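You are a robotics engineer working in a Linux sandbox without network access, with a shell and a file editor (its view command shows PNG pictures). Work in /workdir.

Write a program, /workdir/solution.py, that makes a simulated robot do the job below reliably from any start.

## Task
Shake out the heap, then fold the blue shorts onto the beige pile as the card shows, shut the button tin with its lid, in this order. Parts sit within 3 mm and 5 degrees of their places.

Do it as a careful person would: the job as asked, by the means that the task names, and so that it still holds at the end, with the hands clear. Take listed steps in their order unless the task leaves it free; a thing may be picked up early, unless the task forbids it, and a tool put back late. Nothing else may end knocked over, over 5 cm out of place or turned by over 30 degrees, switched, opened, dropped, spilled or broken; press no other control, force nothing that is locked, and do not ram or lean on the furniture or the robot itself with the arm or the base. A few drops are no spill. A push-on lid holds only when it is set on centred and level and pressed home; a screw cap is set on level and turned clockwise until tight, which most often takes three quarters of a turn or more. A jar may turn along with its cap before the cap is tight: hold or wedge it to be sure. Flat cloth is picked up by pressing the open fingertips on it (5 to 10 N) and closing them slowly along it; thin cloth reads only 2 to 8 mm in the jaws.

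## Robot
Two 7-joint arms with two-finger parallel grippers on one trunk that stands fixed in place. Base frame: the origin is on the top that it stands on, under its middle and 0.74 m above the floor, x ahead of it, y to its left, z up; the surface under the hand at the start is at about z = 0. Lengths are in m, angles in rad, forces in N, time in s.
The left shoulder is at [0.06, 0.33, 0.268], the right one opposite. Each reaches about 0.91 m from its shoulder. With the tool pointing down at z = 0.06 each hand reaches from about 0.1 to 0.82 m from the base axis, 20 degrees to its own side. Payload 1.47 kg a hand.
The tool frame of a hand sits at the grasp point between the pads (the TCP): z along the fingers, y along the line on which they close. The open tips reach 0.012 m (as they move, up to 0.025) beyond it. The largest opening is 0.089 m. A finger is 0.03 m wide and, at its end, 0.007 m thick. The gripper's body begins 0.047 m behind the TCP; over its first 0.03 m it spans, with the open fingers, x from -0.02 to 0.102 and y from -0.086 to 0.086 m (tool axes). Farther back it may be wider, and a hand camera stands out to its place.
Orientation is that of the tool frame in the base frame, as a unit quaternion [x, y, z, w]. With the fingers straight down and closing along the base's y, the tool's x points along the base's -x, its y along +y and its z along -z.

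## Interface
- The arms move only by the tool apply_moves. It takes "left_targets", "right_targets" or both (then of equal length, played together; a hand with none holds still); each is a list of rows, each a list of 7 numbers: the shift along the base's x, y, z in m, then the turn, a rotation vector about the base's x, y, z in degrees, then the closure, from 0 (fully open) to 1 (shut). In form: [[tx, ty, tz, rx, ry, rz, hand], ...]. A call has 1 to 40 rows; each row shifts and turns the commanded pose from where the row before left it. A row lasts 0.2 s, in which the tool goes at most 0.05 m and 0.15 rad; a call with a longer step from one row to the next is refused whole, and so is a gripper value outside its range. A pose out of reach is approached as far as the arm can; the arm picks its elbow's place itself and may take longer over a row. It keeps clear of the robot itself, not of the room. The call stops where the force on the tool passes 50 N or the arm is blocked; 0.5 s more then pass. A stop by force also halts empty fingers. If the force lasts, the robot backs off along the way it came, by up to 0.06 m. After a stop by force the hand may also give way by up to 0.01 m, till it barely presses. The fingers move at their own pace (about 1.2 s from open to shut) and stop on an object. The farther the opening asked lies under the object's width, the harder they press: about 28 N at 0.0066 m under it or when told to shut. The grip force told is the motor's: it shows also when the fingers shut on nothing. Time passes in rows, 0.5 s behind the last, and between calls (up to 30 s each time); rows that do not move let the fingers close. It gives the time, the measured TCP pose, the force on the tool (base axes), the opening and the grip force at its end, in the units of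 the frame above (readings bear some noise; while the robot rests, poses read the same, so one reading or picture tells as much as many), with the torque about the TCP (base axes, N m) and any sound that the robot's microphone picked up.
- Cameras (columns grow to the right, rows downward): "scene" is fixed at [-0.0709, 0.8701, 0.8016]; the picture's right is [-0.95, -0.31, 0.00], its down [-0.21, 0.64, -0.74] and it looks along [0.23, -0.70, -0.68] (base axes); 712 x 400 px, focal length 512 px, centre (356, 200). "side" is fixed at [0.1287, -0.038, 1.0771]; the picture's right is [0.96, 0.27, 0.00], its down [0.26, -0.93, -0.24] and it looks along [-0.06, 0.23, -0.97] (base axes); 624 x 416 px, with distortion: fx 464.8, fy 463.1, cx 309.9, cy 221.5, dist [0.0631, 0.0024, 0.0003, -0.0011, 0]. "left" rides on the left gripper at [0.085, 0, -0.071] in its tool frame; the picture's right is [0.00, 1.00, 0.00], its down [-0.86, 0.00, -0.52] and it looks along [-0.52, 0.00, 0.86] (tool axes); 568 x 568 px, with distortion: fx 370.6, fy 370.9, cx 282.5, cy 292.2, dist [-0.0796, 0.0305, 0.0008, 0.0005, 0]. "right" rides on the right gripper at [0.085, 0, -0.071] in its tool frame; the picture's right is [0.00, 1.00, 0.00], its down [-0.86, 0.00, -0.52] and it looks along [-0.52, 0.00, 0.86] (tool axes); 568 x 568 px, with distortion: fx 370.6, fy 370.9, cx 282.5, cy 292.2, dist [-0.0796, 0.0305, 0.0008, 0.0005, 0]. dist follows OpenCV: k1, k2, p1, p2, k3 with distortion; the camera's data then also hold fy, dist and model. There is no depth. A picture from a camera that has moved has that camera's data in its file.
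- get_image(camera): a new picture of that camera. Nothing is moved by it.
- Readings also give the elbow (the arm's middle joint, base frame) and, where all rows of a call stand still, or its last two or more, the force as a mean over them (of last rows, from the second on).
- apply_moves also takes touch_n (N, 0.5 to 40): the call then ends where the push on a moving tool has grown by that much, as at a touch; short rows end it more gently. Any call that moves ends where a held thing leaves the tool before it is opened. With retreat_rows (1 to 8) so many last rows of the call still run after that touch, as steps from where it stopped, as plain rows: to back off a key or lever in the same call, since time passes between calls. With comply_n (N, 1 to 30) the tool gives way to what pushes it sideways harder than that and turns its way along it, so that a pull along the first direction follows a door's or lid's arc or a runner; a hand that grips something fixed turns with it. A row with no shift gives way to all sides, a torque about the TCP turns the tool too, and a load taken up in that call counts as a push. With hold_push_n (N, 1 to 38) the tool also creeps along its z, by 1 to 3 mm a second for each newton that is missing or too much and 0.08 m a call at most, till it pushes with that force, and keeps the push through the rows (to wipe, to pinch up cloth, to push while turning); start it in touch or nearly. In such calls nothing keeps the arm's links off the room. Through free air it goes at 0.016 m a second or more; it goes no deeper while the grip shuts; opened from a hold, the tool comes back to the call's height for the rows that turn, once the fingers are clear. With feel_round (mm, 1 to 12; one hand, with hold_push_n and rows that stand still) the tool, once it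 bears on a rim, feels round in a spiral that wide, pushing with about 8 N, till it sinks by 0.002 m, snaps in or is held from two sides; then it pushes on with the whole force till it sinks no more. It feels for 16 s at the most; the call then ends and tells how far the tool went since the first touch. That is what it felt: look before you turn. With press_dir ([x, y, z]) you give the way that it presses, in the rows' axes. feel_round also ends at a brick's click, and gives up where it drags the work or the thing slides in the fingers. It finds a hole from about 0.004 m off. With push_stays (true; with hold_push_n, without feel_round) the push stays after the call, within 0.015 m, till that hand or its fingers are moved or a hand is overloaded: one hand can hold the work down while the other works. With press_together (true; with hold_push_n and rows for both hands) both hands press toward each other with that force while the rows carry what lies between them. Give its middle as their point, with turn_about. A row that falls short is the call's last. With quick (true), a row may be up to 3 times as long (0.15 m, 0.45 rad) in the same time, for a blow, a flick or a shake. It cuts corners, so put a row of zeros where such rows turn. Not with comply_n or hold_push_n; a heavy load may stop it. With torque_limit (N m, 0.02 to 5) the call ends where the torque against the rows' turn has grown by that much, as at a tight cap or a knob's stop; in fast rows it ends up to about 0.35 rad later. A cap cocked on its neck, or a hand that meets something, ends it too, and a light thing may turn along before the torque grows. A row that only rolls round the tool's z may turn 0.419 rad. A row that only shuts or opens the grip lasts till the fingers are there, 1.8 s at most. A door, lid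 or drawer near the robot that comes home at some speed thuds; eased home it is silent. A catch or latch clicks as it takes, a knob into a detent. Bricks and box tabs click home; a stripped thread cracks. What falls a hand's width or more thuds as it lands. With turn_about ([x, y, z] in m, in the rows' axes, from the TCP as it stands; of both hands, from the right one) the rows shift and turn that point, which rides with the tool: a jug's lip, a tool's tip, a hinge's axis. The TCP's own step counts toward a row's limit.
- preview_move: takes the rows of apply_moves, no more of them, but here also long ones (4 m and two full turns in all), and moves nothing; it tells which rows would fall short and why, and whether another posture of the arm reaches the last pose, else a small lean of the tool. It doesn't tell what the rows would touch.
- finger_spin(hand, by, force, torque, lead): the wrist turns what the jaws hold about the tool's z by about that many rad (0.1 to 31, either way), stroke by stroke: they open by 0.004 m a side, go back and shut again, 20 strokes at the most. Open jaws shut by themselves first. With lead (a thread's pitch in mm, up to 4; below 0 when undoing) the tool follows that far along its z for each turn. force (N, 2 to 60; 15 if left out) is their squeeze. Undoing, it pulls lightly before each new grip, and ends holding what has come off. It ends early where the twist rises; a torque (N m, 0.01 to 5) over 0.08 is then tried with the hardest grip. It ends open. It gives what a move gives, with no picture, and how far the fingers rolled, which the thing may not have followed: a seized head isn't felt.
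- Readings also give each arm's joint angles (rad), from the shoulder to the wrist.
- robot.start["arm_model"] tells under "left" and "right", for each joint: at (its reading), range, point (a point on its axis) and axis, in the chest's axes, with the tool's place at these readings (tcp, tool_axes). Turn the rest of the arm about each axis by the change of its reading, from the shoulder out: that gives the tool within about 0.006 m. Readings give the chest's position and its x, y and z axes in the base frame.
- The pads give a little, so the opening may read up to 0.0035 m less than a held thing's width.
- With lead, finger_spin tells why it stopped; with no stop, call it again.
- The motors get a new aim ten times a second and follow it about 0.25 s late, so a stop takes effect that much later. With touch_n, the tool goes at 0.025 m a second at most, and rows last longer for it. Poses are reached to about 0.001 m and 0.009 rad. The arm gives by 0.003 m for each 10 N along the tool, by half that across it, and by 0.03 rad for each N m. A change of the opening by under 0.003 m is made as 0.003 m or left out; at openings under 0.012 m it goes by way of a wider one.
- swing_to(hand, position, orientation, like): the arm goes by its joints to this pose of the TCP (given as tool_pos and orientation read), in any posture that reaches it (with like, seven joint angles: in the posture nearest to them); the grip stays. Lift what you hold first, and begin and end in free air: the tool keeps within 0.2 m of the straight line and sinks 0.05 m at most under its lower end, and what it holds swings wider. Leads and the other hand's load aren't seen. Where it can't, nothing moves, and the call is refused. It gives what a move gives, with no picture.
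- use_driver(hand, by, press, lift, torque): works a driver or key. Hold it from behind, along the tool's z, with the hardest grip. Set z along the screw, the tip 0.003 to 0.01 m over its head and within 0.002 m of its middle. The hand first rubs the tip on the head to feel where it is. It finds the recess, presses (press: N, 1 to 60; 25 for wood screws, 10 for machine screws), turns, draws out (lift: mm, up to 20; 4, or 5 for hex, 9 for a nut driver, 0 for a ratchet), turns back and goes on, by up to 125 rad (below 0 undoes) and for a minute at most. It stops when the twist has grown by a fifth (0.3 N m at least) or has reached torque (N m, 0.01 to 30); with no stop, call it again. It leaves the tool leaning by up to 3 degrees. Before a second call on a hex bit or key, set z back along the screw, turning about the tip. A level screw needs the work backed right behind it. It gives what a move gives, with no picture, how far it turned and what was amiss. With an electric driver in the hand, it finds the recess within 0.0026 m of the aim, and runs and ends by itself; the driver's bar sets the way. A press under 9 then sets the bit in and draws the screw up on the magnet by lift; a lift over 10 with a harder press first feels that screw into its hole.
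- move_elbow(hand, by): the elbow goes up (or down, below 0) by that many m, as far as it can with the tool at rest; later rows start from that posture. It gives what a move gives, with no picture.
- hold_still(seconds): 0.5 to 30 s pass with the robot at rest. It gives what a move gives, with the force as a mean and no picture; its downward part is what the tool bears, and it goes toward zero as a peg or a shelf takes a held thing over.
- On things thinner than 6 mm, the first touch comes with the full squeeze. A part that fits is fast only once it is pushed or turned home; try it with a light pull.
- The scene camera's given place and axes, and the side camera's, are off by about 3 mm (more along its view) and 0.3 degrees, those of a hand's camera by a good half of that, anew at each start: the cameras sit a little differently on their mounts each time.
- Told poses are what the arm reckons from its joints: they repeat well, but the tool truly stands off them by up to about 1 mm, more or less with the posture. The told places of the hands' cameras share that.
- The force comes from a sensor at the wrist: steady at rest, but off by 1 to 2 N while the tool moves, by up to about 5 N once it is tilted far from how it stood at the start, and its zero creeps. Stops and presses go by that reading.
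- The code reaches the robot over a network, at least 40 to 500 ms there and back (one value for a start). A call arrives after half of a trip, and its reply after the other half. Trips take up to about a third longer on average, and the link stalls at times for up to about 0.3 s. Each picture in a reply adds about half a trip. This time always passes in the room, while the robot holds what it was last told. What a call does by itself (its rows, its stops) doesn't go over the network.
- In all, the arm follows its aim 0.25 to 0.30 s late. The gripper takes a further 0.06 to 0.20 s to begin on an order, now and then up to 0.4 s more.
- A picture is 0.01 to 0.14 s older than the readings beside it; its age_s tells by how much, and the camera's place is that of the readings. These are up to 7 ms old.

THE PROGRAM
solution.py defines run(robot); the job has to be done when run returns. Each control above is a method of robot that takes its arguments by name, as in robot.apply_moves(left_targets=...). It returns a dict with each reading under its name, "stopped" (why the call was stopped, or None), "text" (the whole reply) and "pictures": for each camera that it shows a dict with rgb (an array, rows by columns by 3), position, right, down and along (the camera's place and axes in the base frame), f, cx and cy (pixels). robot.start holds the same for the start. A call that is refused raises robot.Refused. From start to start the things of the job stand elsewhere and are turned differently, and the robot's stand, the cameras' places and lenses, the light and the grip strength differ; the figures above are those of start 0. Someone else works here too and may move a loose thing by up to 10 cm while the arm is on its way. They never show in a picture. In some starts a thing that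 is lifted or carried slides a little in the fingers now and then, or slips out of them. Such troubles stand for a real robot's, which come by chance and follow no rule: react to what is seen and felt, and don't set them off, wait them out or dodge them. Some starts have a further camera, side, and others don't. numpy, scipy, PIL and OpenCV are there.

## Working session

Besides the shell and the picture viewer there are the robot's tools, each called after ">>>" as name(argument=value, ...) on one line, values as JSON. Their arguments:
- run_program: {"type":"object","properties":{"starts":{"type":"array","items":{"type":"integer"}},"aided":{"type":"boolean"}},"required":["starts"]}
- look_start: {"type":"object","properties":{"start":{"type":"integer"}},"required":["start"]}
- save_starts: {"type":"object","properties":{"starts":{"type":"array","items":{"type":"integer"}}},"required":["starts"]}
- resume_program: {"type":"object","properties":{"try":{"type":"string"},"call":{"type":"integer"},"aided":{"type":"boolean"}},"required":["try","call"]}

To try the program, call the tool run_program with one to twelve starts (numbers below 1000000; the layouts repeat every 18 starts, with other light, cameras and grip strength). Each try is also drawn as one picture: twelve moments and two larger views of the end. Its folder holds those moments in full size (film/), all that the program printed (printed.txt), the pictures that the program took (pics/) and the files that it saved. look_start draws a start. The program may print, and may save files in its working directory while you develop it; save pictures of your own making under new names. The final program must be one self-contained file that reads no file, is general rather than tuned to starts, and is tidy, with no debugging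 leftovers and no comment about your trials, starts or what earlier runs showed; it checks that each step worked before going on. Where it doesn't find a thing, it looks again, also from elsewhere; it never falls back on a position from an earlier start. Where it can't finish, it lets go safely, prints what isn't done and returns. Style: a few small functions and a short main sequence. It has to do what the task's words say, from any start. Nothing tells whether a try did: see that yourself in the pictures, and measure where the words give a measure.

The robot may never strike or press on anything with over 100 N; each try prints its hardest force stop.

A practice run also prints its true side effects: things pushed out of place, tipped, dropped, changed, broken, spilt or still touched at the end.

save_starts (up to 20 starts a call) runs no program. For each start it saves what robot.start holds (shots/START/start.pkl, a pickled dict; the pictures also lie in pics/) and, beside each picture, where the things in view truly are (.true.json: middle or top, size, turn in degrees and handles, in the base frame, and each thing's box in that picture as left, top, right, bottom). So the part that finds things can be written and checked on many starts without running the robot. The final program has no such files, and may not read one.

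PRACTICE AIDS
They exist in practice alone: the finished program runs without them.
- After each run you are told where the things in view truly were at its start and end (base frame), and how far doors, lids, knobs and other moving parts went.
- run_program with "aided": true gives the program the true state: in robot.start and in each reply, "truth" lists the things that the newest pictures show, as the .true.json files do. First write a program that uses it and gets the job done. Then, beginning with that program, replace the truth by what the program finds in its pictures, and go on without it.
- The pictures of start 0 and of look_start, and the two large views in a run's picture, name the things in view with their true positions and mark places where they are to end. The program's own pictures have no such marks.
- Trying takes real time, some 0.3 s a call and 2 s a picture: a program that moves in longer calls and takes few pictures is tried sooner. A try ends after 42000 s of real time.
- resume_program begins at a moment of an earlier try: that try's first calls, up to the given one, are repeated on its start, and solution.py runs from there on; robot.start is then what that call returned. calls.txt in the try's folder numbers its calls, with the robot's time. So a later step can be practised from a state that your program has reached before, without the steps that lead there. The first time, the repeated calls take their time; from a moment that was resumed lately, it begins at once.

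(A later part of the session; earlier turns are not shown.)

```bash
cd /workdir && ls && wc -l main.py dev.py && cat main.py
```

```text
band.py
base.py
core.py
crop.py
dbg.py
dev.py
dl.sh
dry.py
dry2.py
dual.py
e.py
e_kin.py
e_lid.py
fake.py
fake1.py
fin.py
hangs.py
kin.py
lg.py
lib.py
log.txt
main.py
mk.py
mock.py
mont.py
old
ov.py
pics
pile.py
pn.py
qs.py
res10.py
runs
seg.py
shots
solution.py
start0
t.py
t2.py
tips.py
tr.py
v
  749 main.py
  141 dev.py
  890 total
"""Shakes out the blue shorts, folds them onto the pile and shuts the button tin."""
from collections import namedtuple

import cv2
import numpy as np
from scipy import ndimage
from scipy.spatial.transform import Rotation as Rot

HANDS = ("left", "right")
SIDE = {"left": 1, "right": -1}
OTHER = {"left": "right", "right": "left"}
SHOULDER = {h: np.array([0.06, 0.33 * s, 0.268]) for h, s in SIDE.items()}
FULL = 0.089
TIPS = 0.024
TABLE_EDGE, LAY_Y = 0.485, -0.02
BAND_GRIPS, BAND_LEAN = {"left": 0.16, "right": 0.025}, {"left": 20, "right": 0}
PILE_TOP, BOARD_TOP = 0.04, 0.01
HANG_AT, HANG_TOP = np.array([0.35, 0.05]), 0.84
VIEW_TURNS = (100, 75, 50)

# Outlines as (down from the waist, out from the centre line).
HALF = np.array([[0, 0], [0, 0.185], [0.04, 0.185], [0.15, 0.228], [0.28, 0.258], [0.465, 0.29], [0.465, 0.07], [0.28, 0]])
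FOLDED = np.array([[0, 0], [0, 0.19], [0.04, 0.19], [0.075, 0.205], [0.075, 0.30], [0.24, 0.29], [0.27, 0.278], [0.27, 0]])
PILE_BOX = np.array([[-0.003, -0.002], [0.274, 0.308]])
BOARD = np.array([[-0.02, -0.01], [-0.02, 0.335], [0.285, 0.335], [0.285, -0.01]])

CELL = 0.002
GX, GY = np.meshgrid(np.arange(0.0, 0.62, CELL), np.arange(-0.66, 0.66, CELL), indexing="ij")
GRID = np.stack([GX, GY], -1)

P = dict(lays=[dict(tilt=8, skew=0, hem=0.08, over=0.02)], arc=(0.12, 0.19), redo=False)

# Where and how the fingertips close on lying cloth.
Grip = namedtuple("Grip", "at yaw gap lean", defaults=(np.zeros(2),))
# Round things, with the mix of red, green and blue in which they stand out from what lies round them.
Disc = namedtuple("Disc", "name radius top mix least")
LID, TIN = Disc("lid", 0.0275, 0.025, (-1, 2, 0), 0.75), Disc("tin", 0.024, 0.036, (1, -2, 1), 0.38)
SHUT = LID._replace(top=0.04)


class Trouble(Exception):
    """A step did not work."""


def note(*args, **more):
    pass


# ---------------------------------------------------------------- geometry

def unit(v):
    return np.asarray(v, float) / (np.linalg.norm(v) + 1e-12)


def heading(deg):
    return np.array([np.cos(np.radians(deg)), np.sin(np.radians(deg))])


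def bearing(v):
    return np.degrees(np.arctan2(v[1], v[0]))


class Frame:
    """Axes on the table: the first points down the garment from its waist, the second to the left."""

    def __init__(self, origin, angle):
        self.origin, self.angle = np.asarray(origin, float), angle
        self.axes = np.array([heading(angle), heading(angle + 90)])

    def at(self, down, out):
        return self.origin + np.array([down, out]) @ self.axes

    def local(self, points):
        return (points - self.origin) @ self.axes.T

    def mask(self, outline):
        cells = (self.origin + outline @ self.axes - GRID[0, 0]) / CELL
        return cv2.fillPoly(np.zeros(GX.shape, np.uint8), [np.round(cells[:, ::-1]).astype(np.int32)], 1) > 0


# ---------------------------------------------------------------- arms

def attitude(hand, state):
    """Tool orientation for a state (x, y, z, yaw, lean x, lean y, opening), leaned further if out of reach."""
    upright = Rot.from_euler("z", state[3], degrees=True) * Rot.from_quat([1, 0, 0, 0])
    arm = state[:3] - SHOULDER[hand]

    def leaned(extra):
        lean = np.radians(state[4:6] + extra * unit(arm[:2]))
        return Rot.from_rotvec([lean[1], -lean[0], 0]) * upright

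    def span(extra):
        along = leaned(extra).apply([0, 0, 1])
        back = arm - 0.247 * along
        axial = back @ along
        return np.hypot(axial, np.sqrt(max(back @ back - axial ** 2, 0)) - 0.076)

    extra = 0.0
    while span(extra) > 0.625 and extra < 110:
        extra += 1.0
    while extra <= 0 and span(extra) < 0.135 and extra > -45:
        extra -= 1.0
    return leaned(extra)


class Arms:
    """Both hands, moved along straight lines between states."""

    def __init__(self, robot):
        self.robot, self.now = robot, robot.start
        self.state, self.sent, self.pile = {}, {}, None

    def tcp(self, hand):
        return np.array(self.now[hand + "_tool_pos"], float)

    def width(self, hand):
        return self.now[hand + "_gripper_width"]

    def holds(self, hand):
        return self.state[hand][6] == 0 and self.width(hand) > 0.0005

    def picture(self, camera):
        return self.robot.get_image(camera=camera)["pictures"][camera]

    def sync(self, hand):
        self.state[hand][:3] = self.tcp(hand)
        self.sent[hand] = (self.tcp(hand), Rot.from_quat(self.now[hand + "_orientation"]))

    def swing(self, hand, at, yaw, lean, gap):
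        state = np.array([*at, yaw, *lean, gap], float)
        azimuth = np.radians(bearing(state[:2] - SHOULDER[hand][:2])) * -SIDE[hand]
        try:
            self.now = self.robot.swing_to(hand=hand, position=state[:3].tolist(), like=[azimuth, -0.5, 0, 1.8, 0, 1.2, 0],
                                           orientation=attitude(hand, state).as_quat().tolist())
        except self.robot.Refused:
            return self.move({hand: dict(at=state)}, speed=0.08)
        self.state[hand] = state
        self.sync(hand)

    def goal(self, hand, at=(), z=None, up=0.0, yaw=None, lean=None, gap=None):
        s = self.state[hand].copy()
        s[:len(at)] = at
        for part, value in ((2, z), (3, yaw), (slice(4, 6), lean), (6, gap)):
            if value is not None:
                s[part] = value
        s[2] += up
        return s

    def rows(self, goals, speed, count):
        """Rows that take the hands from their states to these goals together."""
        turn = 0.14 if speed <= 0.05 else 0.3
        while True:
            rows, ends = {h: [] for h in goals}, {}
            for h, goal in goals.items():
                pos, rot = self.sent[h]
                off = (attitude(h, self.state[h]).inv() * rot).as_rotvec()
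                for share in np.arange(1, count + 1) / count:
                    s = self.state[h] + (goal - self.state[h]) * share
                    r = attitude(h, s) * Rot.from_rotvec(off * (1 - share))
                    rows[h].append([*(s[:3] - pos), *(r * rot.inv()).as_rotvec(degrees=True), np.clip(1 - s[6] / FULL, 0, 1)])
                    pos, rot = s[:3], r
                ends[h] = (pos, rot)
            steps = np.concatenate(list(rows.values()))
            over = max(np.linalg.norm(steps[:, :3], axis=1).max() / speed,
                       np.radians(np.linalg.norm(steps[:, 3:6], axis=1).max()) / turn)
            if over <= 1 or count > 200:
                self.state.update(goals)
                self.sent.update(ends)
                return rows
            count = max(count + 1, int(count * min(over, 2)))

    def move(self, *legs, speed=0.045, **options):
        """Each leg maps hands to changes (at, z, up, yaw, lean, gap) and may set speed or rows. True if all was done."""
        hands = [h for h in HANDS if any(h in leg for leg in legs)]
        rows = {h: [] for h in hands}
        for leg in legs:
            goals = {h: self.goal(h, **leg.get(h, {})) for h in hands}
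            if leg.get("speed", speed) > 0.05:
                options["quick"] = True
            for h, more in self.rows(goals, leg.get("speed", speed), leg.get("rows", 1)).items():
                rows[h] += more
        for first in range(0, len(rows[hands[0]]), 40):
            targets = {h + "_targets": np.array(rows[h][first:first + 40]).tolist() for h in hands}
            self.now = self.robot.apply_moves(**targets, **options)
            if self.now["stopped"]:
                break
        short = max(np.linalg.norm(self.tcp(h) - self.sent[h][0]) for h in hands) > 0.008
        note("move", arms=self, hands=hands)
        if short or self.now["stopped"] or "hold_push_n" in options:
            for h in hands:
                self.sync(h)
        return not (short or self.now["stopped"])

    def carry(self, holders, *legs, **options):
        """A move after which these hands must still hold cloth."""
        done = self.move(*legs, **options)
        if not all(self.holds(h) for h in holders):
            raise Trouble("the cloth is not in the fingers")
        return done


def overhead(hand, x, y, height=0.5):
    """Goal at which the hand's camera looks straight down on (x, y)."""
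    yaw = bearing(np.array([x, y]) - SHOULDER[hand][:2]) * 0.5
    return dict(at=[*(np.array([x, y]) - 0.036 * heading(yaw)), height - 0.105], yaw=yaw, lean=31 * heading(yaw), gap=FULL)


def sideways(hand, target, back, z, turn=90, lean=40):
    """Goal at which the open hand points in at target from its own side, with its camera underneath."""
    yaw = turn * SIDE[hand]
    return dict(at=[*(target[:2] + back * heading(yaw)), z], yaw=yaw, lean=-lean * heading(yaw), gap=FULL)


def viewpoint(hand, turn=VIEW_TURNS[0]):
    return sideways(hand, HANG_AT, 0.22, 0.14, turn, 50)


def tips_at(hand, place, z, yaw, lean=(0, 0), **more):
    """Goal that has the ends of the fingers at this place and height."""
    along = attitude(hand, np.array([*place, z + TIPS, yaw, *lean])).apply([0, 0, 1])
    return dict(at=np.array([*place, z]) - TIPS * along, yaw=yaw, lean=lean, **more)


def shake(hands, times, depth=0.09):
    return [{**{h: dict(up=s * depth) for h in hands}, "speed": 0.14} for _ in range(times) for s in (-1, 0, 1, 0)]


# ---------------------------------------------------------------- pictures

def project(pic, points):
    d = np.asarray(points, float) - pic["position"]
    depth = np.maximum(d @ pic["along"], 1e-3)
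    x, y = d @ pic["right"] / depth, d @ pic["down"] / depth
    k1, k2, p1, p2, k3 = pic.get("dist", np.zeros(5))
    r = np.minimum(x * x + y * y, 2.0)
    s = 1 + k1 * r + k2 * r * r + k3 * r ** 3
    x, y = x * s + 2 * p1 * x * y + p2 * (r + 2 * x * x), y * s + p1 * (r + 2 * y * y) + 2 * p2 * x * y
    return np.stack([pic["cx"] + pic["f"] * x, pic["cy"] + pic.get("fy", pic["f"]) * y], -1)


def sample(pic, image, points):
    uv = project(pic, points).astype(np.float32)
    return cv2.remap(image, uv[..., 0], uv[..., 1], cv2.INTER_LINEAR)


def unhidden(pic):
    """Pixels of a hand's picture that its open fingers leave free."""
    rows, cols = np.indices(pic["rgb"].shape[:2])
    x, y = (cols - pic["cx"]) / pic["f"], (rows - pic["cy"]) / pic["f"]
    return (((abs(x) < 0.34) | (y < 0.12)) & (y < 0.68)).astype(np.float32)


def blue(pic, least):
    rgb = cv2.GaussianBlur(pic["rgb"].astype(np.float32), (0, 0), 0.8)
    tint = (rgb[..., 2] - rgb[..., 0]) / (rgb[..., 2] + rgb[..., 0] + 10)
    return ((tint > least) & (rgb.min(2) < 215) & ((tint > 0) | (rgb.max(2) < 150))).astype(np.float32)


def largest(mask):
    labels, count = ndimage.label(mask)
    return labels == 1 + np.argmax(np.bincount(labels.ravel())[1:]) if count else mask


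def plane(z):
    return np.dstack([GX, GY, np.broadcast_to(z, GX.shape)])


def find_pile(pic):
    """The pile's frame, with the origin at the right end of its waistband."""
    rgb = cv2.GaussianBlur(sample(pic, pic["rgb"], plane(PILE_TOP)).astype(np.float32), (0, 0), 0.8) + 5
    r, g, b = np.log(rgb).transpose(2, 0, 1)
    olive = (g - r > -0.29) & (g - r < -0.06) & (b - g < -0.27) & (r > 4) & (r < 5.5)
    core = largest(ndimage.binary_erosion(olive, iterations=15))
    if not core.any():
        return None
    alike = (abs(g - r - np.median((g - r)[core])) < 0.055) & (abs(r - np.median(r[core]) + 0.1) < 0.28)
    mask = ndimage.binary_fill_holes(largest(ndimage.binary_opening(alike, iterations=3)))
    rim = GRID[mask & ~ndimage.binary_erosion(mask)]

    def on_edges(angle):
        reach = Frame([0, 0], angle).local(rim) * [1, -1]
        return np.exp(-((reach - np.percentile(reach, 94, axis=0)) / 0.002) ** 2).sum()

    turned = Frame([0, 0], max(np.arange(-30, 30, 0.25), key=on_edges))
    down, out = turned.local(rim).T
    far, right = np.percentile(down, 94) + CELL / 2, np.percentile(out, 6) - CELL / 2
    if not (0.24 < far - np.percentile(down, 5) < 0.31 and 0.24 < np.percentile(out, 99) - right < 0.36):
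        return None
    return Frame(turned.at(far - FOLDED[:, 0].max(), right), turned.angle)


def ground(pile):
    """Height of what cloth would lie on, over the grid."""
    return np.maximum(BOARD_TOP * pile.mask(BOARD), PILE_TOP * pile.mask(FOLDED))


def cloth_map(pics, pile, thickness=0.005):
    """Where the shorts lie; each cell is taken from the nearest camera that sees it."""
    points = plane(ndimage.gaussian_filter(ground(pile), 5) + thickness)
    cloth, nearest = np.zeros(GX.shape, bool), np.full(GX.shape, np.inf)
    for pic in pics:
        far = np.linalg.norm(GRID - pic["position"][:2], axis=2)
        better = (sample(pic, unhidden(pic), points) > 0.5) & (far < nearest)
        cloth[better], nearest[better] = sample(pic, blue(pic, -0.05), points)[better] > 0.5, far[better]
    cloth &= np.hypot(GX, GY) > 0.09
    return ndimage.binary_fill_holes(largest(ndimage.binary_opening(cloth, iterations=2)))


def lower_edge(pic, empty):
    """Height below which the camera sees no hanging cloth, over the grid; empty is the same view without it."""
    eye = np.asarray(pic["position"])
    bearings = bearing(HANG_AT - eye[:2]) + np.arange(-28, 28, 0.25)
    slopes = np.arange(0.03, -0.5, -0.004)
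    rays = np.stack(np.broadcast_arrays(*heading(bearings), slopes[:, None]), -1)
    now, before = (np.log(sample(pic, cv2.GaussianBlur(p["rgb"].astype(np.float32), (0, 0), 1.2), eye + rays) + 8) for p in (pic, empty))
    change = now - before
    change -= np.median(change[-30:], axis=(0, 1))
    cloth = (change[..., 2] - change[..., 0] > 0.3) | (change[..., 0] < -0.65)
    labels = ndimage.label(ndimage.binary_opening(cloth, iterations=2))[0]
    hanging = (labels > 0) & np.isin(labels, labels[slopes > -0.12]) & (np.bincount(labels.ravel())[labels] > 100)
    edge = np.where(hanging, slopes[:, None], 0.5).min(0)
    towards = (np.degrees(np.arctan2(GY - eye[1], GX - eye[0])) - bearings[0] + 90) % 360 - 90 + bearings[0]
    return eye[2] + np.linalg.norm(GRID - eye[:2], axis=2) * np.interp(towards, bearings, edge, 0.5, 0.5)


def lowest_tip(pics, empties):
    """The lowest end of the hanging cloth, from views round it."""
    bottom = ndimage.gaussian_filter(np.max([lower_edge(*pair) for pair in zip(pics, empties)], axis=0), 1.5)
    bottom[np.linalg.norm(GRID - HANG_AT, axis=2) > 0.15] = 1
    low = np.unravel_index(bottom.argmin(), bottom.shape)
    eye = np.asarray(pics[1]["position"])
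    slope = (bottom - eye[2]) / (np.linalg.norm(GRID - eye[:2], axis=2) + 1e-3)
    labels = ndimage.label((slope < slope[low] + 0.025) & (np.linalg.norm(GRID - GRID[low], axis=2) < 0.05))[0]
    lobe = labels == labels[low]
    return np.array([*GRID[lobe].mean(0), np.percentile(bottom[lobe], 25)])
< truncated lines 382-486 >
...r], {holder: dict(z=length - 0.1), "speed": 0.08}, {"rows": 2}, {holder: dict(z=length + 0.08), "speed": 0.03})
    for _ in range(8):
        bottom = lower_edge(arms.picture(free), empties[0])[abs(np.linalg.norm(GRID - arms.tcp(free)[:2], axis=2) - 0.22) < CELL].min()
        note("hang", arms=arms, holder=holder, bottom=bottom)
        if 0.058 < bottom < 0.105:
            return lowest_tip(views(arms, free, VIEW_TURNS[::-1]), empties)
        step = 0.08 - np.clip(bottom, 0, 0.15)
        arms.carry([holder], {holder: dict(z=np.clip(arms.tcp(holder)[2] + step, 0.25, HANG_TOP)), "speed": 0.03})
    raise Trouble("the hanging shorts are not seen")


def take_lowest(arms, holder, length):
    """Grip the lowest tip with the free hand; tells how far it hung below the other."""
    free = OTHER[holder]
    for yaw in (60, 0, 110, 30):
        tip = find_lowest(arms, holder, length, yaw)
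        tip = note("tip", arms=arms, holder=holder, tip=tip) or tip
        length = arms.tcp(holder)[2] - tip[2]

        def jaws(back, z):
            return {**sideways(free, np.array(tip), back, z, 90, 68), "gap": 0.07}

        arms.carry([holder], {holder: dict(z=length + 0.155), free: jaws(0.14, 0.14), "speed": 0.03}, {free: jaws(0.008, 0.135)},
                   {free: jaws(0.008, 0.174), "speed": 0.025})
        note("before grip", arms=arms, free=free)
        arms.carry([holder], {free: dict(gap=0.0)})
        note("gripped", arms=arms, free=free)
        if arms.holds(free):
            return np.linalg.norm(arms.tcp(holder) - arms.tcp(free))
        arms.move({free: dict(gap=FULL)}, {free: viewpoint(free)})
    raise Trouble("the lowest tip was missed")


def hand_over(arms, giver, length):
    """Bring the lower hand up, and open the other once it is below."""
    taker, apart = OTHER[giver], max(0.22, 0.5 * length)

    def pair(z_giver, z_taker):
        return {h: dict(at=[HANG_AT[0], HANG_AT[1] + SIDE[h] * apart / 2, z], yaw=90 * SIDE[h], lean=[0, -35 * SIDE[h]])
                for h, z in ((giver, z_giver), (taker, z_taker))}

    arms.carry([taker], pair(0.5, 0.5), pair(0.35, 0.35 + 0.6 * length), {giver: dict(gap=FULL)},
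               {giver: sideways(giver, HANG_AT, 0.26, 0.3)}, speed=0.07)
    return taker


def lay_open(arms, y, length):
    """Shake the shorts by both hands, swing their lower edge in and draw them out on the table."""

    def pair(x, z, **more):
        return {**{h: dict(at=[x, y + SIDE[h] * 0.43 * length, z], yaw=90 * SIDE[h], lean=[0, 0]) for h in HANDS}, **more}

    arms.carry(HANDS, pair(0.33, 0.62, speed=0.07), *shake(HANDS, 3))
    note("spread", arms=arms)
    arms.carry(HANDS, pair(0.18, 0.535, rows=4), pair(0.18, 0.495), pair(0.19, 0.455), pair(0.22, 0.42),
               pair(0.38, 0.29), pair(0.54, 0.15), pair(0.595, 0.07), speed=0.05)
    note("laid held", arms=arms)


def open_shorts(cloth):
    """Frame of the shorts if they lie open."""
    points = GRID[cloth]
    right, left = (points[np.argmax(points @ [-1, 0.75 * side])] for side in (-1, 1))
    shorts = Frame((left + right) / 2, bearing(left - right) - 90)
    fit = overlap(cloth, shorts, np.vstack([HALF, HALF[::-1] * [1, -1]]), 0.26)
    good = fit > 0.85 and abs(shorts.angle) < 15
    good = note("open", cloth=cloth, frame=shorts, fit=fit, waist=np.linalg.norm(left - right), good=good) or good
    return shorts if good else None


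def shake_out(arms, pile, y, holder):
    """Go from lowest tip to lowest tip until the hands have both outer hem corners and the shorts come to lie open."""
    length, ready = 0.56, False
    for _ in range(12):
        length = take_lowest(arms, holder, length)
        if not (ready and length > 0.6):
            holder, length, ready = hand_over(arms, holder, length), 0.68, True
            continue
        lay_open(arms, y, length)
        arms.carry(["right"], {"left": dict(gap=FULL)}, {"left": dict(up=0.2), "speed": 0.07})
        cloth = survey(arms, pile, y, hands=["left"])
        shorts = open_shorts(cloth)
        if shorts:
            return shorts, shorts.local(GRID[cloth])
        note("again", arms=arms)
        arms.carry(["right"], {"left": sideways("left", HANG_AT, 0.26, 0.3), "right": dict(at=[0.5, y - 0.2, 0.3])}, speed=0.07)
        holder, length, ready = "right", 0.68, False
    raise Trouble("the shorts do not come open")


def fold_legs(arms, pile, shorts, local):
    """Lay the right half on the left one, by its waist corner and the hem corner that the right hand still holds."""
    right, left = (edge_at(local, 0.025, side) for side in (-1, 1))
    arms.now = arms.robot.move_elbow(hand="right", by=0.1)
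    note("move", arms=arms, hands=["right"])
    pinch(arms, pile, {"left": Grip(shorts.at(0.02, right + 0.008), shorts.angle, 0.04)})
    starts = {h: shorts.local(arms.tcp(h)[:2]) for h in HANDS}
    ends = {"left": np.array([0.02, left - 0.03]), "right": np.array([0.41, left + 0.08])}
    ends["right"][0] -= max(shorts.at(*ends["right"])[0] - 0.59, 0)

    def swept(turn):
        share = (1 - np.cos(np.radians(turn))) / 2
        return {h: dict(at=[*shorts.at(*(starts[h] + share * (ends[h] - starts[h]))),
                            TIPS + 0.02 + PILE_TOP * (1 - turn / 180) + arc * np.sin(np.radians(turn))],
                        lean=[0, -25 * min(turn / 90, 1) * (h == "left")]) for h, arc in zip(HANDS, P["arc"])}

    arms.carry(HANDS, *[swept(turn) for turn in (20, 45, 70, 90, 110, 135, 160, 180)])
    note("leg held", arms=arms)
    arms.move({"left": {}, "rows": 5}, hold_push_n=5, push_stays=True)
    arms.move({"right": dict(gap=FULL)}, {"right": dict(up=0.15), "speed": 0.07})


def waistband(cloth):
    """Frame of the doubled shorts, with the origin at the folded end of their waistband."""
    points = GRID[cloth]
    corner = points[np.argmax(points @ [-1, -1])]
    rough = Frame(corner, 0).local(points)
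    downs = np.arange(0.04, 0.19, 0.02)
    slope, offset = np.polyfit(downs, [edge_at(rough, down, -1) for down in downs], 1)
    shorts = Frame(corner + [0, offset], np.degrees(np.arctan(slope)))
    local = shorts.local(points)
    shorts = Frame(shorts.at(np.percentile(local[(local[:, 1] > 0.01) & (local[:, 1] < 0.08), 0], 1), 0), shorts.angle)
    note("doubled", cloth=cloth, frame=shorts)
    if abs(shorts.angle) > 25:
        raise Trouble("the legs do not lie on each other")
    return shorts


def band_grip(hand, shorts, edge=0.0):
    """Grip across the upper edge of the doubled waistband, at one of its ends."""
    return Grip(shorts.at(edge + 0.013, BAND_GRIPS[hand]), shorts.angle + 90 * SIDE[hand], 0.055, -BAND_LEAN[hand] * shorts.axes[1])


def take_waistband(arms, pile, y):
    """Pinch both ends of the doubled waistband, one hand holding it meanwhile."""
    shorts = waistband(survey(arms, pile, y, hands=["right"]))
    pinch(arms, pile, {"right": band_grip("right", shorts)}, thickness=0.01, force=8)
    edge = shorts.local(arms.tcp("left")[:2])[0] - 0.02
    arms.move({"left": dict(up=0.014)}, {"left": dict(gap=0.04)})
    arms.move({"left": dict(at=arms.tcp("left") + [0, 0.02, 0.012]), "speed": 0.02}, {"left": dict(up=0.06)})
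    note("released", arms=arms)
    pinch(arms, pile, {"left": band_grip("left", shorts, edge)}, thickness=0.01, force=8)
    return shorts


def band_pair(frame, z, tilt=0.0, lean=0.0, **more):
    """Goals of both hands that hold the waistband, its middle over the frame's origin and its left end lower."""
    across, lower = (BAND_GRIPS["left"] - BAND_GRIPS["right"]) / 2 * heading(tilt)
    return {**{h: tips_at(h, frame.at(0, s * across), z - s * lower, frame.angle + 90 * s, -BAND_LEAN[h] * frame.axes[1] - lean * frame.axes[0])
               for h, s in SIDE.items()}, **more}


def fold_onto_pile(arms, pile, shorts, tilt, skew, hem, over):
    """Shake the shorts by the waistband, set their hems on the pile, lay the legs to its far edge and the waist back over them."""
    middle, slant = np.mean(list(BAND_GRIPS.values())), np.tan(np.radians(tilt))

    def above(hanging, down, turn, lean=0.0, out=0.0, tilt=tilt, **more):
        frame = Frame(pile.at(down, middle + hanging * slant + out), pile.angle + turn)
        return band_pair(frame, PILE_TOP + hanging, tilt, lean, **more)

    arms.carry(HANDS, band_pair(Frame(shorts.at(0.1, middle), shorts.angle), 0.22, 0, 15), band_pair(Frame([0.36, -0.1], 0), 0.6, tilt),
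               *shake(HANDS, 3, 0.08), speed=0.07)
    note("band hang", arms=arms)
    wide = 0.19 * np.tan(np.radians(skew))
    arms.carry(HANDS, above(0.47, hem, -tilt - skew, out=wide, rows=12), {"rows": 5})
    note("over pile", arms=arms)
    arms.carry(HANDS, above(0.43, hem, -tilt - skew, out=wide), above(0.23, 0.27 + over, -tilt - skew), speed=0.03)
    note("legs laid", arms=arms)
    arms.carry(HANDS, above(0.2, 0.23, tilt), above(0.08, 0.09, tilt / 2, 30), above(0.022, 0.033, 0, 30, tilt=0, speed=0.02), speed=0.03)
    note("on pile", arms=arms)
    arms.move({h: dict(gap=0.05) for h in HANDS}, above(0.04, 0.02, 0, 30, tilt=0, speed=0.02), above(0.15, 0.08, 0, 15, tilt=0))


def check_fold(arms, pile):
    """Look whether the shorts cover the pile to its edges and stick out nowhere."""
    arms.move({"right": overhead("right", *pile.at(0.15, 0.15), 0.55), "left": overhead("left", 0.36, 0.15)}, speed=0.08)
    pic = arms.picture("right")
    cloth = largest(ndimage.binary_opening(sample(pic, blue(pic, -0.05), plane(PILE_TOP + 0.01)) > 0.5, iterations=2))
    local = pile.local(GRID[cloth]) if cloth.any() else np.zeros((1, 2))
    off = np.array([local.min(0), local.max(0)]) - PILE_BOX
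    fit = overlap(cloth, pile, FOLDED, 1)
    note("done", arms=arms, pile=pile, off=off, fit=fit)
    return cloth
    if P["redo"] and (max(abs(off).max(), abs(off[1] - off[0]).max()) > 0.022 or fit < 0.85):
        raise Trouble("the shorts do not lie neatly on the pile")


def regain(arms, pile):
    """Get the shorts into one hand, from wherever they are; tells which."""
    holders = [h for h in HANDS if arms.holds(h)]
    if len(holders) == 2:
        return hand_over(arms, min(HANDS, key=lambda h: arms.tcp(h)[2]), 0.2)
    arms.move({h: dict(gap=FULL) for h in HANDS if h not in holders}, {h: dict(z=max(arms.tcp(h)[2], 0.25)) for h in HANDS})
    return holders[0] if holders else take_heap(arms, pile)


def fold_shorts(arms):
    pile = arms.pile = arms.pile or locate_pile(arms)
    fold_legs(arms, pile, *shake_out(arms, pile, LAY_Y, regain(arms, pile)))
    finish(arms, pile)


def finish(arms, pile):
    shorts = take_waistband(arms, pile, LAY_Y)
    for n, lay in enumerate(P["lays"]):
        if n:
            shorts = waistband(cloth)
            pinch(arms, pile, {h: band_grip(h, shorts) for h in HANDS}, thickness=0.01, force=8)
        fold_onto_pile(arms, pile, shorts, **lay)
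        cloth = check_fold(arms, pile)


# ---------------------------------------------------------------- tin

def look_for(arms, disc, spot, height, yaw, reach):
    """Look down with the left hand, the spot a little ahead of what the fingers may hold."""
    goal = dict(at=[*(spot - 0.07 * heading(yaw)), height - 0.105], yaw=yaw, lean=31 * heading(yaw))
    arms.move({"left": goal}, speed=0.07)
    return find_disc(arms.picture("left"), disc, spot, reach)


def locate_disc(arms, disc):
    """Middle of a round thing, from two opposite views, in which the camera's errors cancel."""
    for x, y, yaw in ((0.30, 0.40, 70), (0.30, 0.54, -70), (0.36, 0.47, 0)):
        spot = look_for(arms, disc, np.array([x, y]), 0.42, yaw, 0.2)
        if spot is not None:
            first, second = (look_for(arms, disc, spot, 0.25, yaw, 0.05) for yaw in (-80, 100))
            if first is not None and second is not None and np.linalg.norm(first - second) < 0.015:
                return (first + second) / 2
    raise Trouble(f"the {disc.name} is not seen")


def lower_on(arms, spot, start, end):
    """Lower the upright left hand over a spot until it touches."""
    arms.move({"left": dict(at=[*spot, 0.11], yaw=30, lean=[0, 0]), "speed": 0.07}, {"left": dict(z=start)})
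    arms.move({"left": dict(z=end)}, touch_n=3)


def feel_top(arms, spot):
    arms.move({"left": dict(z=max(arms.tcp("left")[2], 0.1))}, {"left": dict(gap=0.02)})
    lower_on(arms, spot, 0.085, 0.03)
    return arms.tcp("left")[2] - TIPS


def take_lid(arms):
    lid = locate_disc(arms, LID)
    top = feel_top(arms, lid)
    note("lid top", arms=arms, top=top, at=lid)
    if top < 0.012:
        raise Trouble("the lid is not where it was seen")
    arms.move({"left": dict(up=0.015)})
    arms.move({"left": dict(gap=0.075)}, {"left": dict(z=top + 0.008)}, {"left": dict(gap=0.0)}, {"left": dict(z=0.12)})
    if abs(arms.width("left") - 2 * LID.radius) > 0.004:
        raise Trouble("the lid is not in the fingers")


def shut_tin(arms):
    if arms.holds("left"):
        let_go(arms)
    take_lid(arms)
    tin = locate_disc(arms, TIN)
    if not arms.holds("left"):
        raise Trouble("the lid has left the fingers")
    lower_on(arms, tin, 0.075, 0.04)
    note("lid set", arms=arms, at=tin)
    if arms.tcp("left")[2] < 0.043:
        raise Trouble("the tin is not under the lid")
    arms.move({"left": dict(gap=0.075)})
    feel_top(arms, tin)
    arms.move({"left": {}, "rows": 5}, hold_push_n=25)
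    top = arms.tcp("left")[2] - TIPS
    note("lid pressed", arms=arms, top=top, at=tin)
    arms.move({"left": dict(z=0.12)})
    if abs(top - SHUT.top) > 0.004 or look_for(arms, SHUT, tin, 0.3, 30, 0.008) is None:
        raise Trouble("the lid does not sit on the tin")


# ---------------------------------------------------------------- job

def let_go(arms):
    """Set down on the free middle of the table whatever the hands hold, and lift them clear."""
    for h in HANDS:
        if arms.holds(h):
            arms.move({h: dict(z=max(arms.tcp(h)[2], 0.2))}, {h: dict(at=[0.33, 0.12 + 0.13 * SIDE[h], 0.2], lean=[0, 0])}, {h: dict(z=0.07)})
            arms.move({h: dict(z=0.025)}, touch_n=3)
        arms.move({h: dict(gap=FULL)}, {h: dict(z=max(arms.tcp(h)[2], 0.25))})


def attempt(arms, step, times, until):
    """Do a step, and again where its checks fail, while there is time; tells what is amiss in the end."""
    for _ in range(times):
        try:
            return step(arms)
        except (Trouble, arms.robot.Refused) as trouble:
            amiss = str(trouble)
            note("trouble", arms=arms, what=trouble)
        if arms.now["time"] > until:
            break
    return amiss


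def run(robot):
    arms = Arms(robot)
    arms.swing("right", **overhead("right", 0.36, -0.36, 0.465))
    arms.swing("left", **overhead("left", 0.32, 0.2))
    for step, job, until in ((fold_shorts, "fold the shorts onto the pile", 900), (shut_tin, "shut the tin", 1400)):
        amiss = attempt(arms, step, 8, until)
        let_go(arms)
        if amiss:
            print(f"Not done: {job} ({amiss}).")
```

```bash
cd /workdir && cat dev.py mk.py res10.py dl.sh && cat lg.py tr.py fin.py
```

```text
# ================= development hooks
import time, traceback
T0 = time.time()
LOG = open("log.txt", "w", buffering=1)
SEEN = {}


def log(*a):
    LOG.write(" ".join(str(x) for x in a).replace(", ", ",") + "\n")


def r3(v):
    return np.round(np.asarray(v, float), 3).tolist()


def _picture(self, camera):
    g = self.robot.get_image(camera=camera)
    SEEN.update({t["name"]: t for t in g.get("truth", [])})
    return g["pictures"][camera]


Arms.picture = _picture
_am = Arms.__init__


class Counted:
    def __init__(self, robot):
        self.r, self.n = robot, 0
        self.start, self.Refused = robot.start, robot.Refused

    def __getattr__(self, name):
        def call(**kw):
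            self.n += 1
            return getattr(self.r, name)(**kw)
        return call


def true(arms, tag, cams=("scene",)):
    for c in cams:
        if c != "side" or P.get("has_side", c in arms.robot.start["pictures"]):
            arms.picture(c)
    t = SEEN.get("blue shorts")
    if t:
        log(f"#{arms.robot.n}", tag, "TRUE", t["own_corners"], "neck", t["neck"], "open", t["lies_open"], "top", t["top_z"],
            {k: v for k, v in t.items() if k not in ("own_corners", "neck", "lies_open", "top_z", "name", "centre", "box", "corners")} or "")
        return np.array(t["own_corners"])
    log(f"#{arms.robot.n}", tag)


def note(tag, arms=None, **k):
    if tag == "move":
        L = arms.now
        out = f"  #{arms.robot.n} t{L['time']:.1f} r{time.time()-T0:.0f}"
        for h in k["hands"]:
            e = arms.tcp(h) - arms.sent[h][0]
            a = (Rot.from_quat(L[h + "_orientation"]) * arms.sent[h][1].inv()).magnitude()
            out += f" | {h[0]} {r3(arms.tcp(h))} w{1000*arms.width(h):.1f} F{L[h+'_ft_force']}"
            if np.linalg.norm(e) > 0.008 or a > 0.06:
                out += f" OFF {r3(e)} {a:.2f}"
            out += f" q{np.round(L[h+'_joint angles'],2).tolist()}"
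        log(out, *[l[:260] for l in L["text"].split("\n") if not l.startswith(("left_", "right_", "chest", "time", "left joints", "right joints"))])
    elif tag == "disc":
        t = SEEN.get("red button tin" if k["disc"].name == "tin" else "button tin lid")
        log("#disc", k["disc"].name, f"{k['score']:.2f}", t and np.round(1000 * (np.array(k["at"]) - t["centre"][:2]), 1))
    elif tag.startswith("lid"):
        arms.picture("left")
        a, b = SEEN.get("red button tin"), SEEN.get("button tin lid")
        log("#" + tag, f"z {arms.tcp('left')[2]:.4f} at", np.round(k["at"], 4), "tin", a and a["centre"], "lid", b and b["centre"], b and b.get("tilt"))
    elif tag == "hang":
        true(arms, f"hang {k['holder']} {r3(arms.tcp(k['holder']))} bottom {k['bottom']:.3f}", ())
    elif tag == "tip":
        tip = k["tip"]
        T = true(arms, f"tip {r3(tip)}", ())
        if T is not None and AID:
            d = np.linalg.norm(T - arms.tcp(k["holder"]), axis=1)
            want = T[1 - d[:2].argmin()] if d[:2].min() < 0.07 else T[T[:, 2].argmin()]
            if np.linalg.norm(want - tip) > 0.045 and want[2] < 0.14:
                log("AID tip", r3(want))
                return tuple(want - [0, 0, 0.012])
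    elif tag in ("before grip", "gripped"):
        true(arms, tag + f" {r3(arms.tcp(k['free']))} w{1000*arms.width(k['free']):.1f}", (k["free"],))
    elif tag in ("open", "doubled"):
        T = true(ARMS[0], f"{tag} origin {r3(k['frame'].origin)} angle {k['frame'].angle:.1f} " + " ".join(f"{n}={v}" for n, v in k.items() if n not in ("cloth", "frame")), ())
        if tag == "open" and T is not None:
            SEEN["bottom"] = 0 if T[3, 1] > T[2, 1] else 1
            SEEN["before"] = None
            return AID and T[:2, 0].min() > 0.45 and T[2:, 0].max() < 0.3
        SEEN["before"] = T
    elif tag == "scooped":
        T = true(arms, f"scooped at {r3(k['at'])} w{1000*arms.width('left'):.1f} {1000*arms.width('right'):.1f} behind {k['left_behind']:.2f}")
        if T is not None and SEEN.get("before") is not None:
            i, moved = SEEN["bottom"], np.linalg.norm(T - SEEN["before"], axis=1)
            log("HELD" if moved[i] > 0.03 else "MISSED", "bottom H", r3(moved[i]), "top H", r3(moved[1 - i]))
    elif tag in ("trouble", "again"):
        true(arms, f"{tag} {k.get('what')}")
        if arms.now["time"] > CAP and "lid" not in str(k.get("what")) and "tin" not in str(k.get("what")):
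            raise SystemError("out of practice time")
    elif tag == "done":
        pile = k["pile"]
        T = true(arms, f"done pile {r3(pile.origin)} {pile.angle} off {np.round(1000*k['off']).astype(int).tolist()} fit {k['fit']:.3f}", ("right", "left", "scene"))
        if T is not None:
            log("#corners", np.round(1000 * np.c_[pile.local(T[:, :2]), T[:, 2]]).astype(int).tolist(), "top", SEEN["blue shorts"]["top_z"])
        if P.get("side"):
            arms.move({"right": sideways("right", pile.at(0.13, 0), 0.12, 0.1, 90, 45)}, speed=0.06)
            arms.picture("right")
    else:
        T = true(arms, tag + f" w{1000*arms.width('left'):.1f} {1000*arms.width('right'):.1f} " + " ".join(f"{n}={v}" for n, v in k.items()), ("scene", "side"))
        if T is not None and tag in ("over pile", "legs laid", "on pile"):
            log("#corners", tag, np.round(1000 * np.c_[arms.pile.local(T[:, :2]), T[:, 2]]).astype(int).tolist())


ARMS, CAP = [], 125


def _init(self, robot):
    _am(self, robot)
    ARMS.append(self)


Arms.__init__ = _init
_run = run


def run(robot):
    key = round(robot.start["right_tool_pos"][2], 4)
    P.update(VARIANTS.get(key, {}))
    log(key, P)
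    robot = Counted(robot)
    try:
        _run(robot)
        print("finished")
    except Exception as e:
        log(traceback.format_exc()[-600:])
        print("ended:", repr(e)[:200])
        for c in ("scene", "left", "right"):
            robot.get_image(camera=c)


AID = False
import sys,pickle
"""mk.py '{start: {...}}' : builds solution.py = main + dev + variants"""
V=eval(sys.argv[1]) if len(sys.argv)>1 else {}
keys={round(pickle.load(open(f'shots/{n}/start.pkl','rb'))['right_tool_pos'][2],4):v for n,v in V.items()}
assert len(keys)==len(V)
open('solution.py','w').write(open('main.py').read()+open('dev.py').read()+f'VARIANTS = {keys!r}\n'+(sys.argv[2] if len(sys.argv)>2 else ''))


def _run(robot):
    arms = Arms(robot)
    pile = arms.pile = Frame([0.193, -0.531], 3.0)
    arms.state = {"left": np.zeros(7), "right": np.array([0.595, -0.326, 0.07, -90, 0, 0, 0.0])}
    arms.state["left"] = arms.goal("left", **overhead("left", 0.25, -0.05, 0.56))
    for h in HANDS:
        arms.sync(h)
    P["has_side"] = True
    cloth = cloth_map([arms.picture("left")], pile)
    shorts = open_shorts(cloth)
    fold_legs(arms, pile, shorts, shorts.local(GRID[cloth]))
    finish(arms, pile)
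#!/bin/bash
python3 dry.py "$@" | tail -3; grep -E "WRIST|REACH|CLOSE|Trace|Error|^#[0-9]+ (trouble|again)" log.txt | sed -E 's/ [Fq]\[[^]]*\]//g' | cut -c1-230; tail -1 log.txt | cut -c1-30
import sys,re
full='-f' in sys.argv
for s in [a for a in sys.argv[2:] if a!='-f']:
    print('==',s); line=''
    for l in open(f'runs/{sys.argv[1]}_start{s}/log.txt'):
        l=l.rstrip()
        l=re.sub(r'np.float64\((-?\d\.\d{1,3})\d*\)',r'\1',re.sub(r'(\d\.\d{3})\d+',r'\1',l))
        if l.startswith('  #'):
            if 'touch' in l or 'changed by as much' in l or 'hold' in l and 'OFF' not in l: continue
            if 'OFF' in l or 'stop' in l or 'left the' in l or 'slip' in l or re.search(r'\] [a-zA-Z]{2}',l): print(re.sub(r' (q|F)\[[^]]*\]','',l).replace('0.','.')[:190])
        elif l.startswith(('#','HELD','MISSED','Trace')):
            if re.match(r'#(\d+ (hang|before grip|spread|laid held|leg held|stretched|over pile|on pile|put back|pressed|tip)|disc|lid)',l) and not full: continue
            m=re.match(r'#(\d+) gripped (\[.*?\]) (w\S+) TRUE (\[\[.*?\]\])',l)
            if m:
                import numpy as np
                d=np.linalg.norm(np.array(eval(m[4]))-eval(m[2]),axis=1); print(f'#{m[1]} grip {m[3]}',['H0','H1','W2','W3'][d.argmin()],int(1000*d.min())); continue
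            l=re.sub(r' TRUE .*','',l)
            print(l.replace('0.','.')[:190])
import sys,re,numpy as np
tags=sys.argv[2].split(',')
for s in sys.argv[3:]:
    print('==',s)
    for l in open(f'runs/{sys.argv[1]}_start{s}/log.txt'):
        for t in tags:
            if re.match(r'#\d+ '+t,l) and 'TRUE' in l:
                m=re.search(r'TRUE (\[\[.*?\]\]) neck (\[.*?\])',l); T=np.array(eval(m[1])+[eval(m[2])])
                print(f'{t:10s}',' | '.join('%4d %4d %4d'%tuple(np.round(p*1000)) for p in T))
# fin.py RUN starts : final overhead views in the pile's frame, with the pile outline
import sys,re,numpy as np,cv2
from lib import *
from pn import find
OUT=np.array([[0,0],[0,0.19],[0.04,0.19],[0.075,0.205],[0.075,0.30],[0.24,0.29],[0.27,0.278],[0.27,0]])
def pview(f,o,a,z=0.058,res=0.0009,box=(-0.05,0.33,-0.05,0.35),outline=OUT):
    p=loadpic(f); a=np.radians(a); A=np.array([[np.cos(a),np.sin(a)],[-np.sin(a),np.cos(a)]])
    U,V=np.meshgrid(np.arange(box[1],box[0],-res),np.arange(box[3],box[2],-res),indexing='ij')
    XY=o+np.stack([U,V],-1)@A
    uv=proj(p,np.dstack([XY,np.full(U.shape,z)])).astype(np.float32)
    im=cv2.remap(p['rgb'],uv[...,0],uv[...,1],cv2.INTER_CUBIC).astype(np.float32)
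    m=im[...,2]>im[...,0]
    if m.any(): im*=115/np.median(im[m])
    g=np.log(np.maximum(im.mean(2),0)+5); d=cv2.GaussianBlur(g,(0,0),0.0007/res)-cv2.GaussianBlur(g,(0,0),0.005/res)
    im=im*np.exp(np.clip(d,-0.15,0.15)*2*m)[...,None]
    im=np.ascontiguousarray(np.clip(im,0,255).astype(np.uint8)[...,::-1])
    cv2.polylines(im,[np.stack([(box[3]-outline[:,1])/res,(box[1]-outline[:,0])/res],1).astype(np.int32)],True,(0,255,255),1)
    return im
if __name__=='__main__':
    ims=[];lab=[]
    for s in sys.argv[2:]:
        d=f'runs/{sys.argv[1]}_start{s}'
        L=[l for l in open(d+'/log.txt') if re.match(r'#\d+ done pile',l)]
        for l,fs in zip(L,find(d,'done',3)):
            m=re.search(r'pile (\[.*?\]) (\S+)',l)
            ims.append(pview(fs[0],np.array(eval(m[1])),float(m[2]))); lab.append(s)
    cv2.imwrite('v/a.png',mont(ims,4,None,lab))
```

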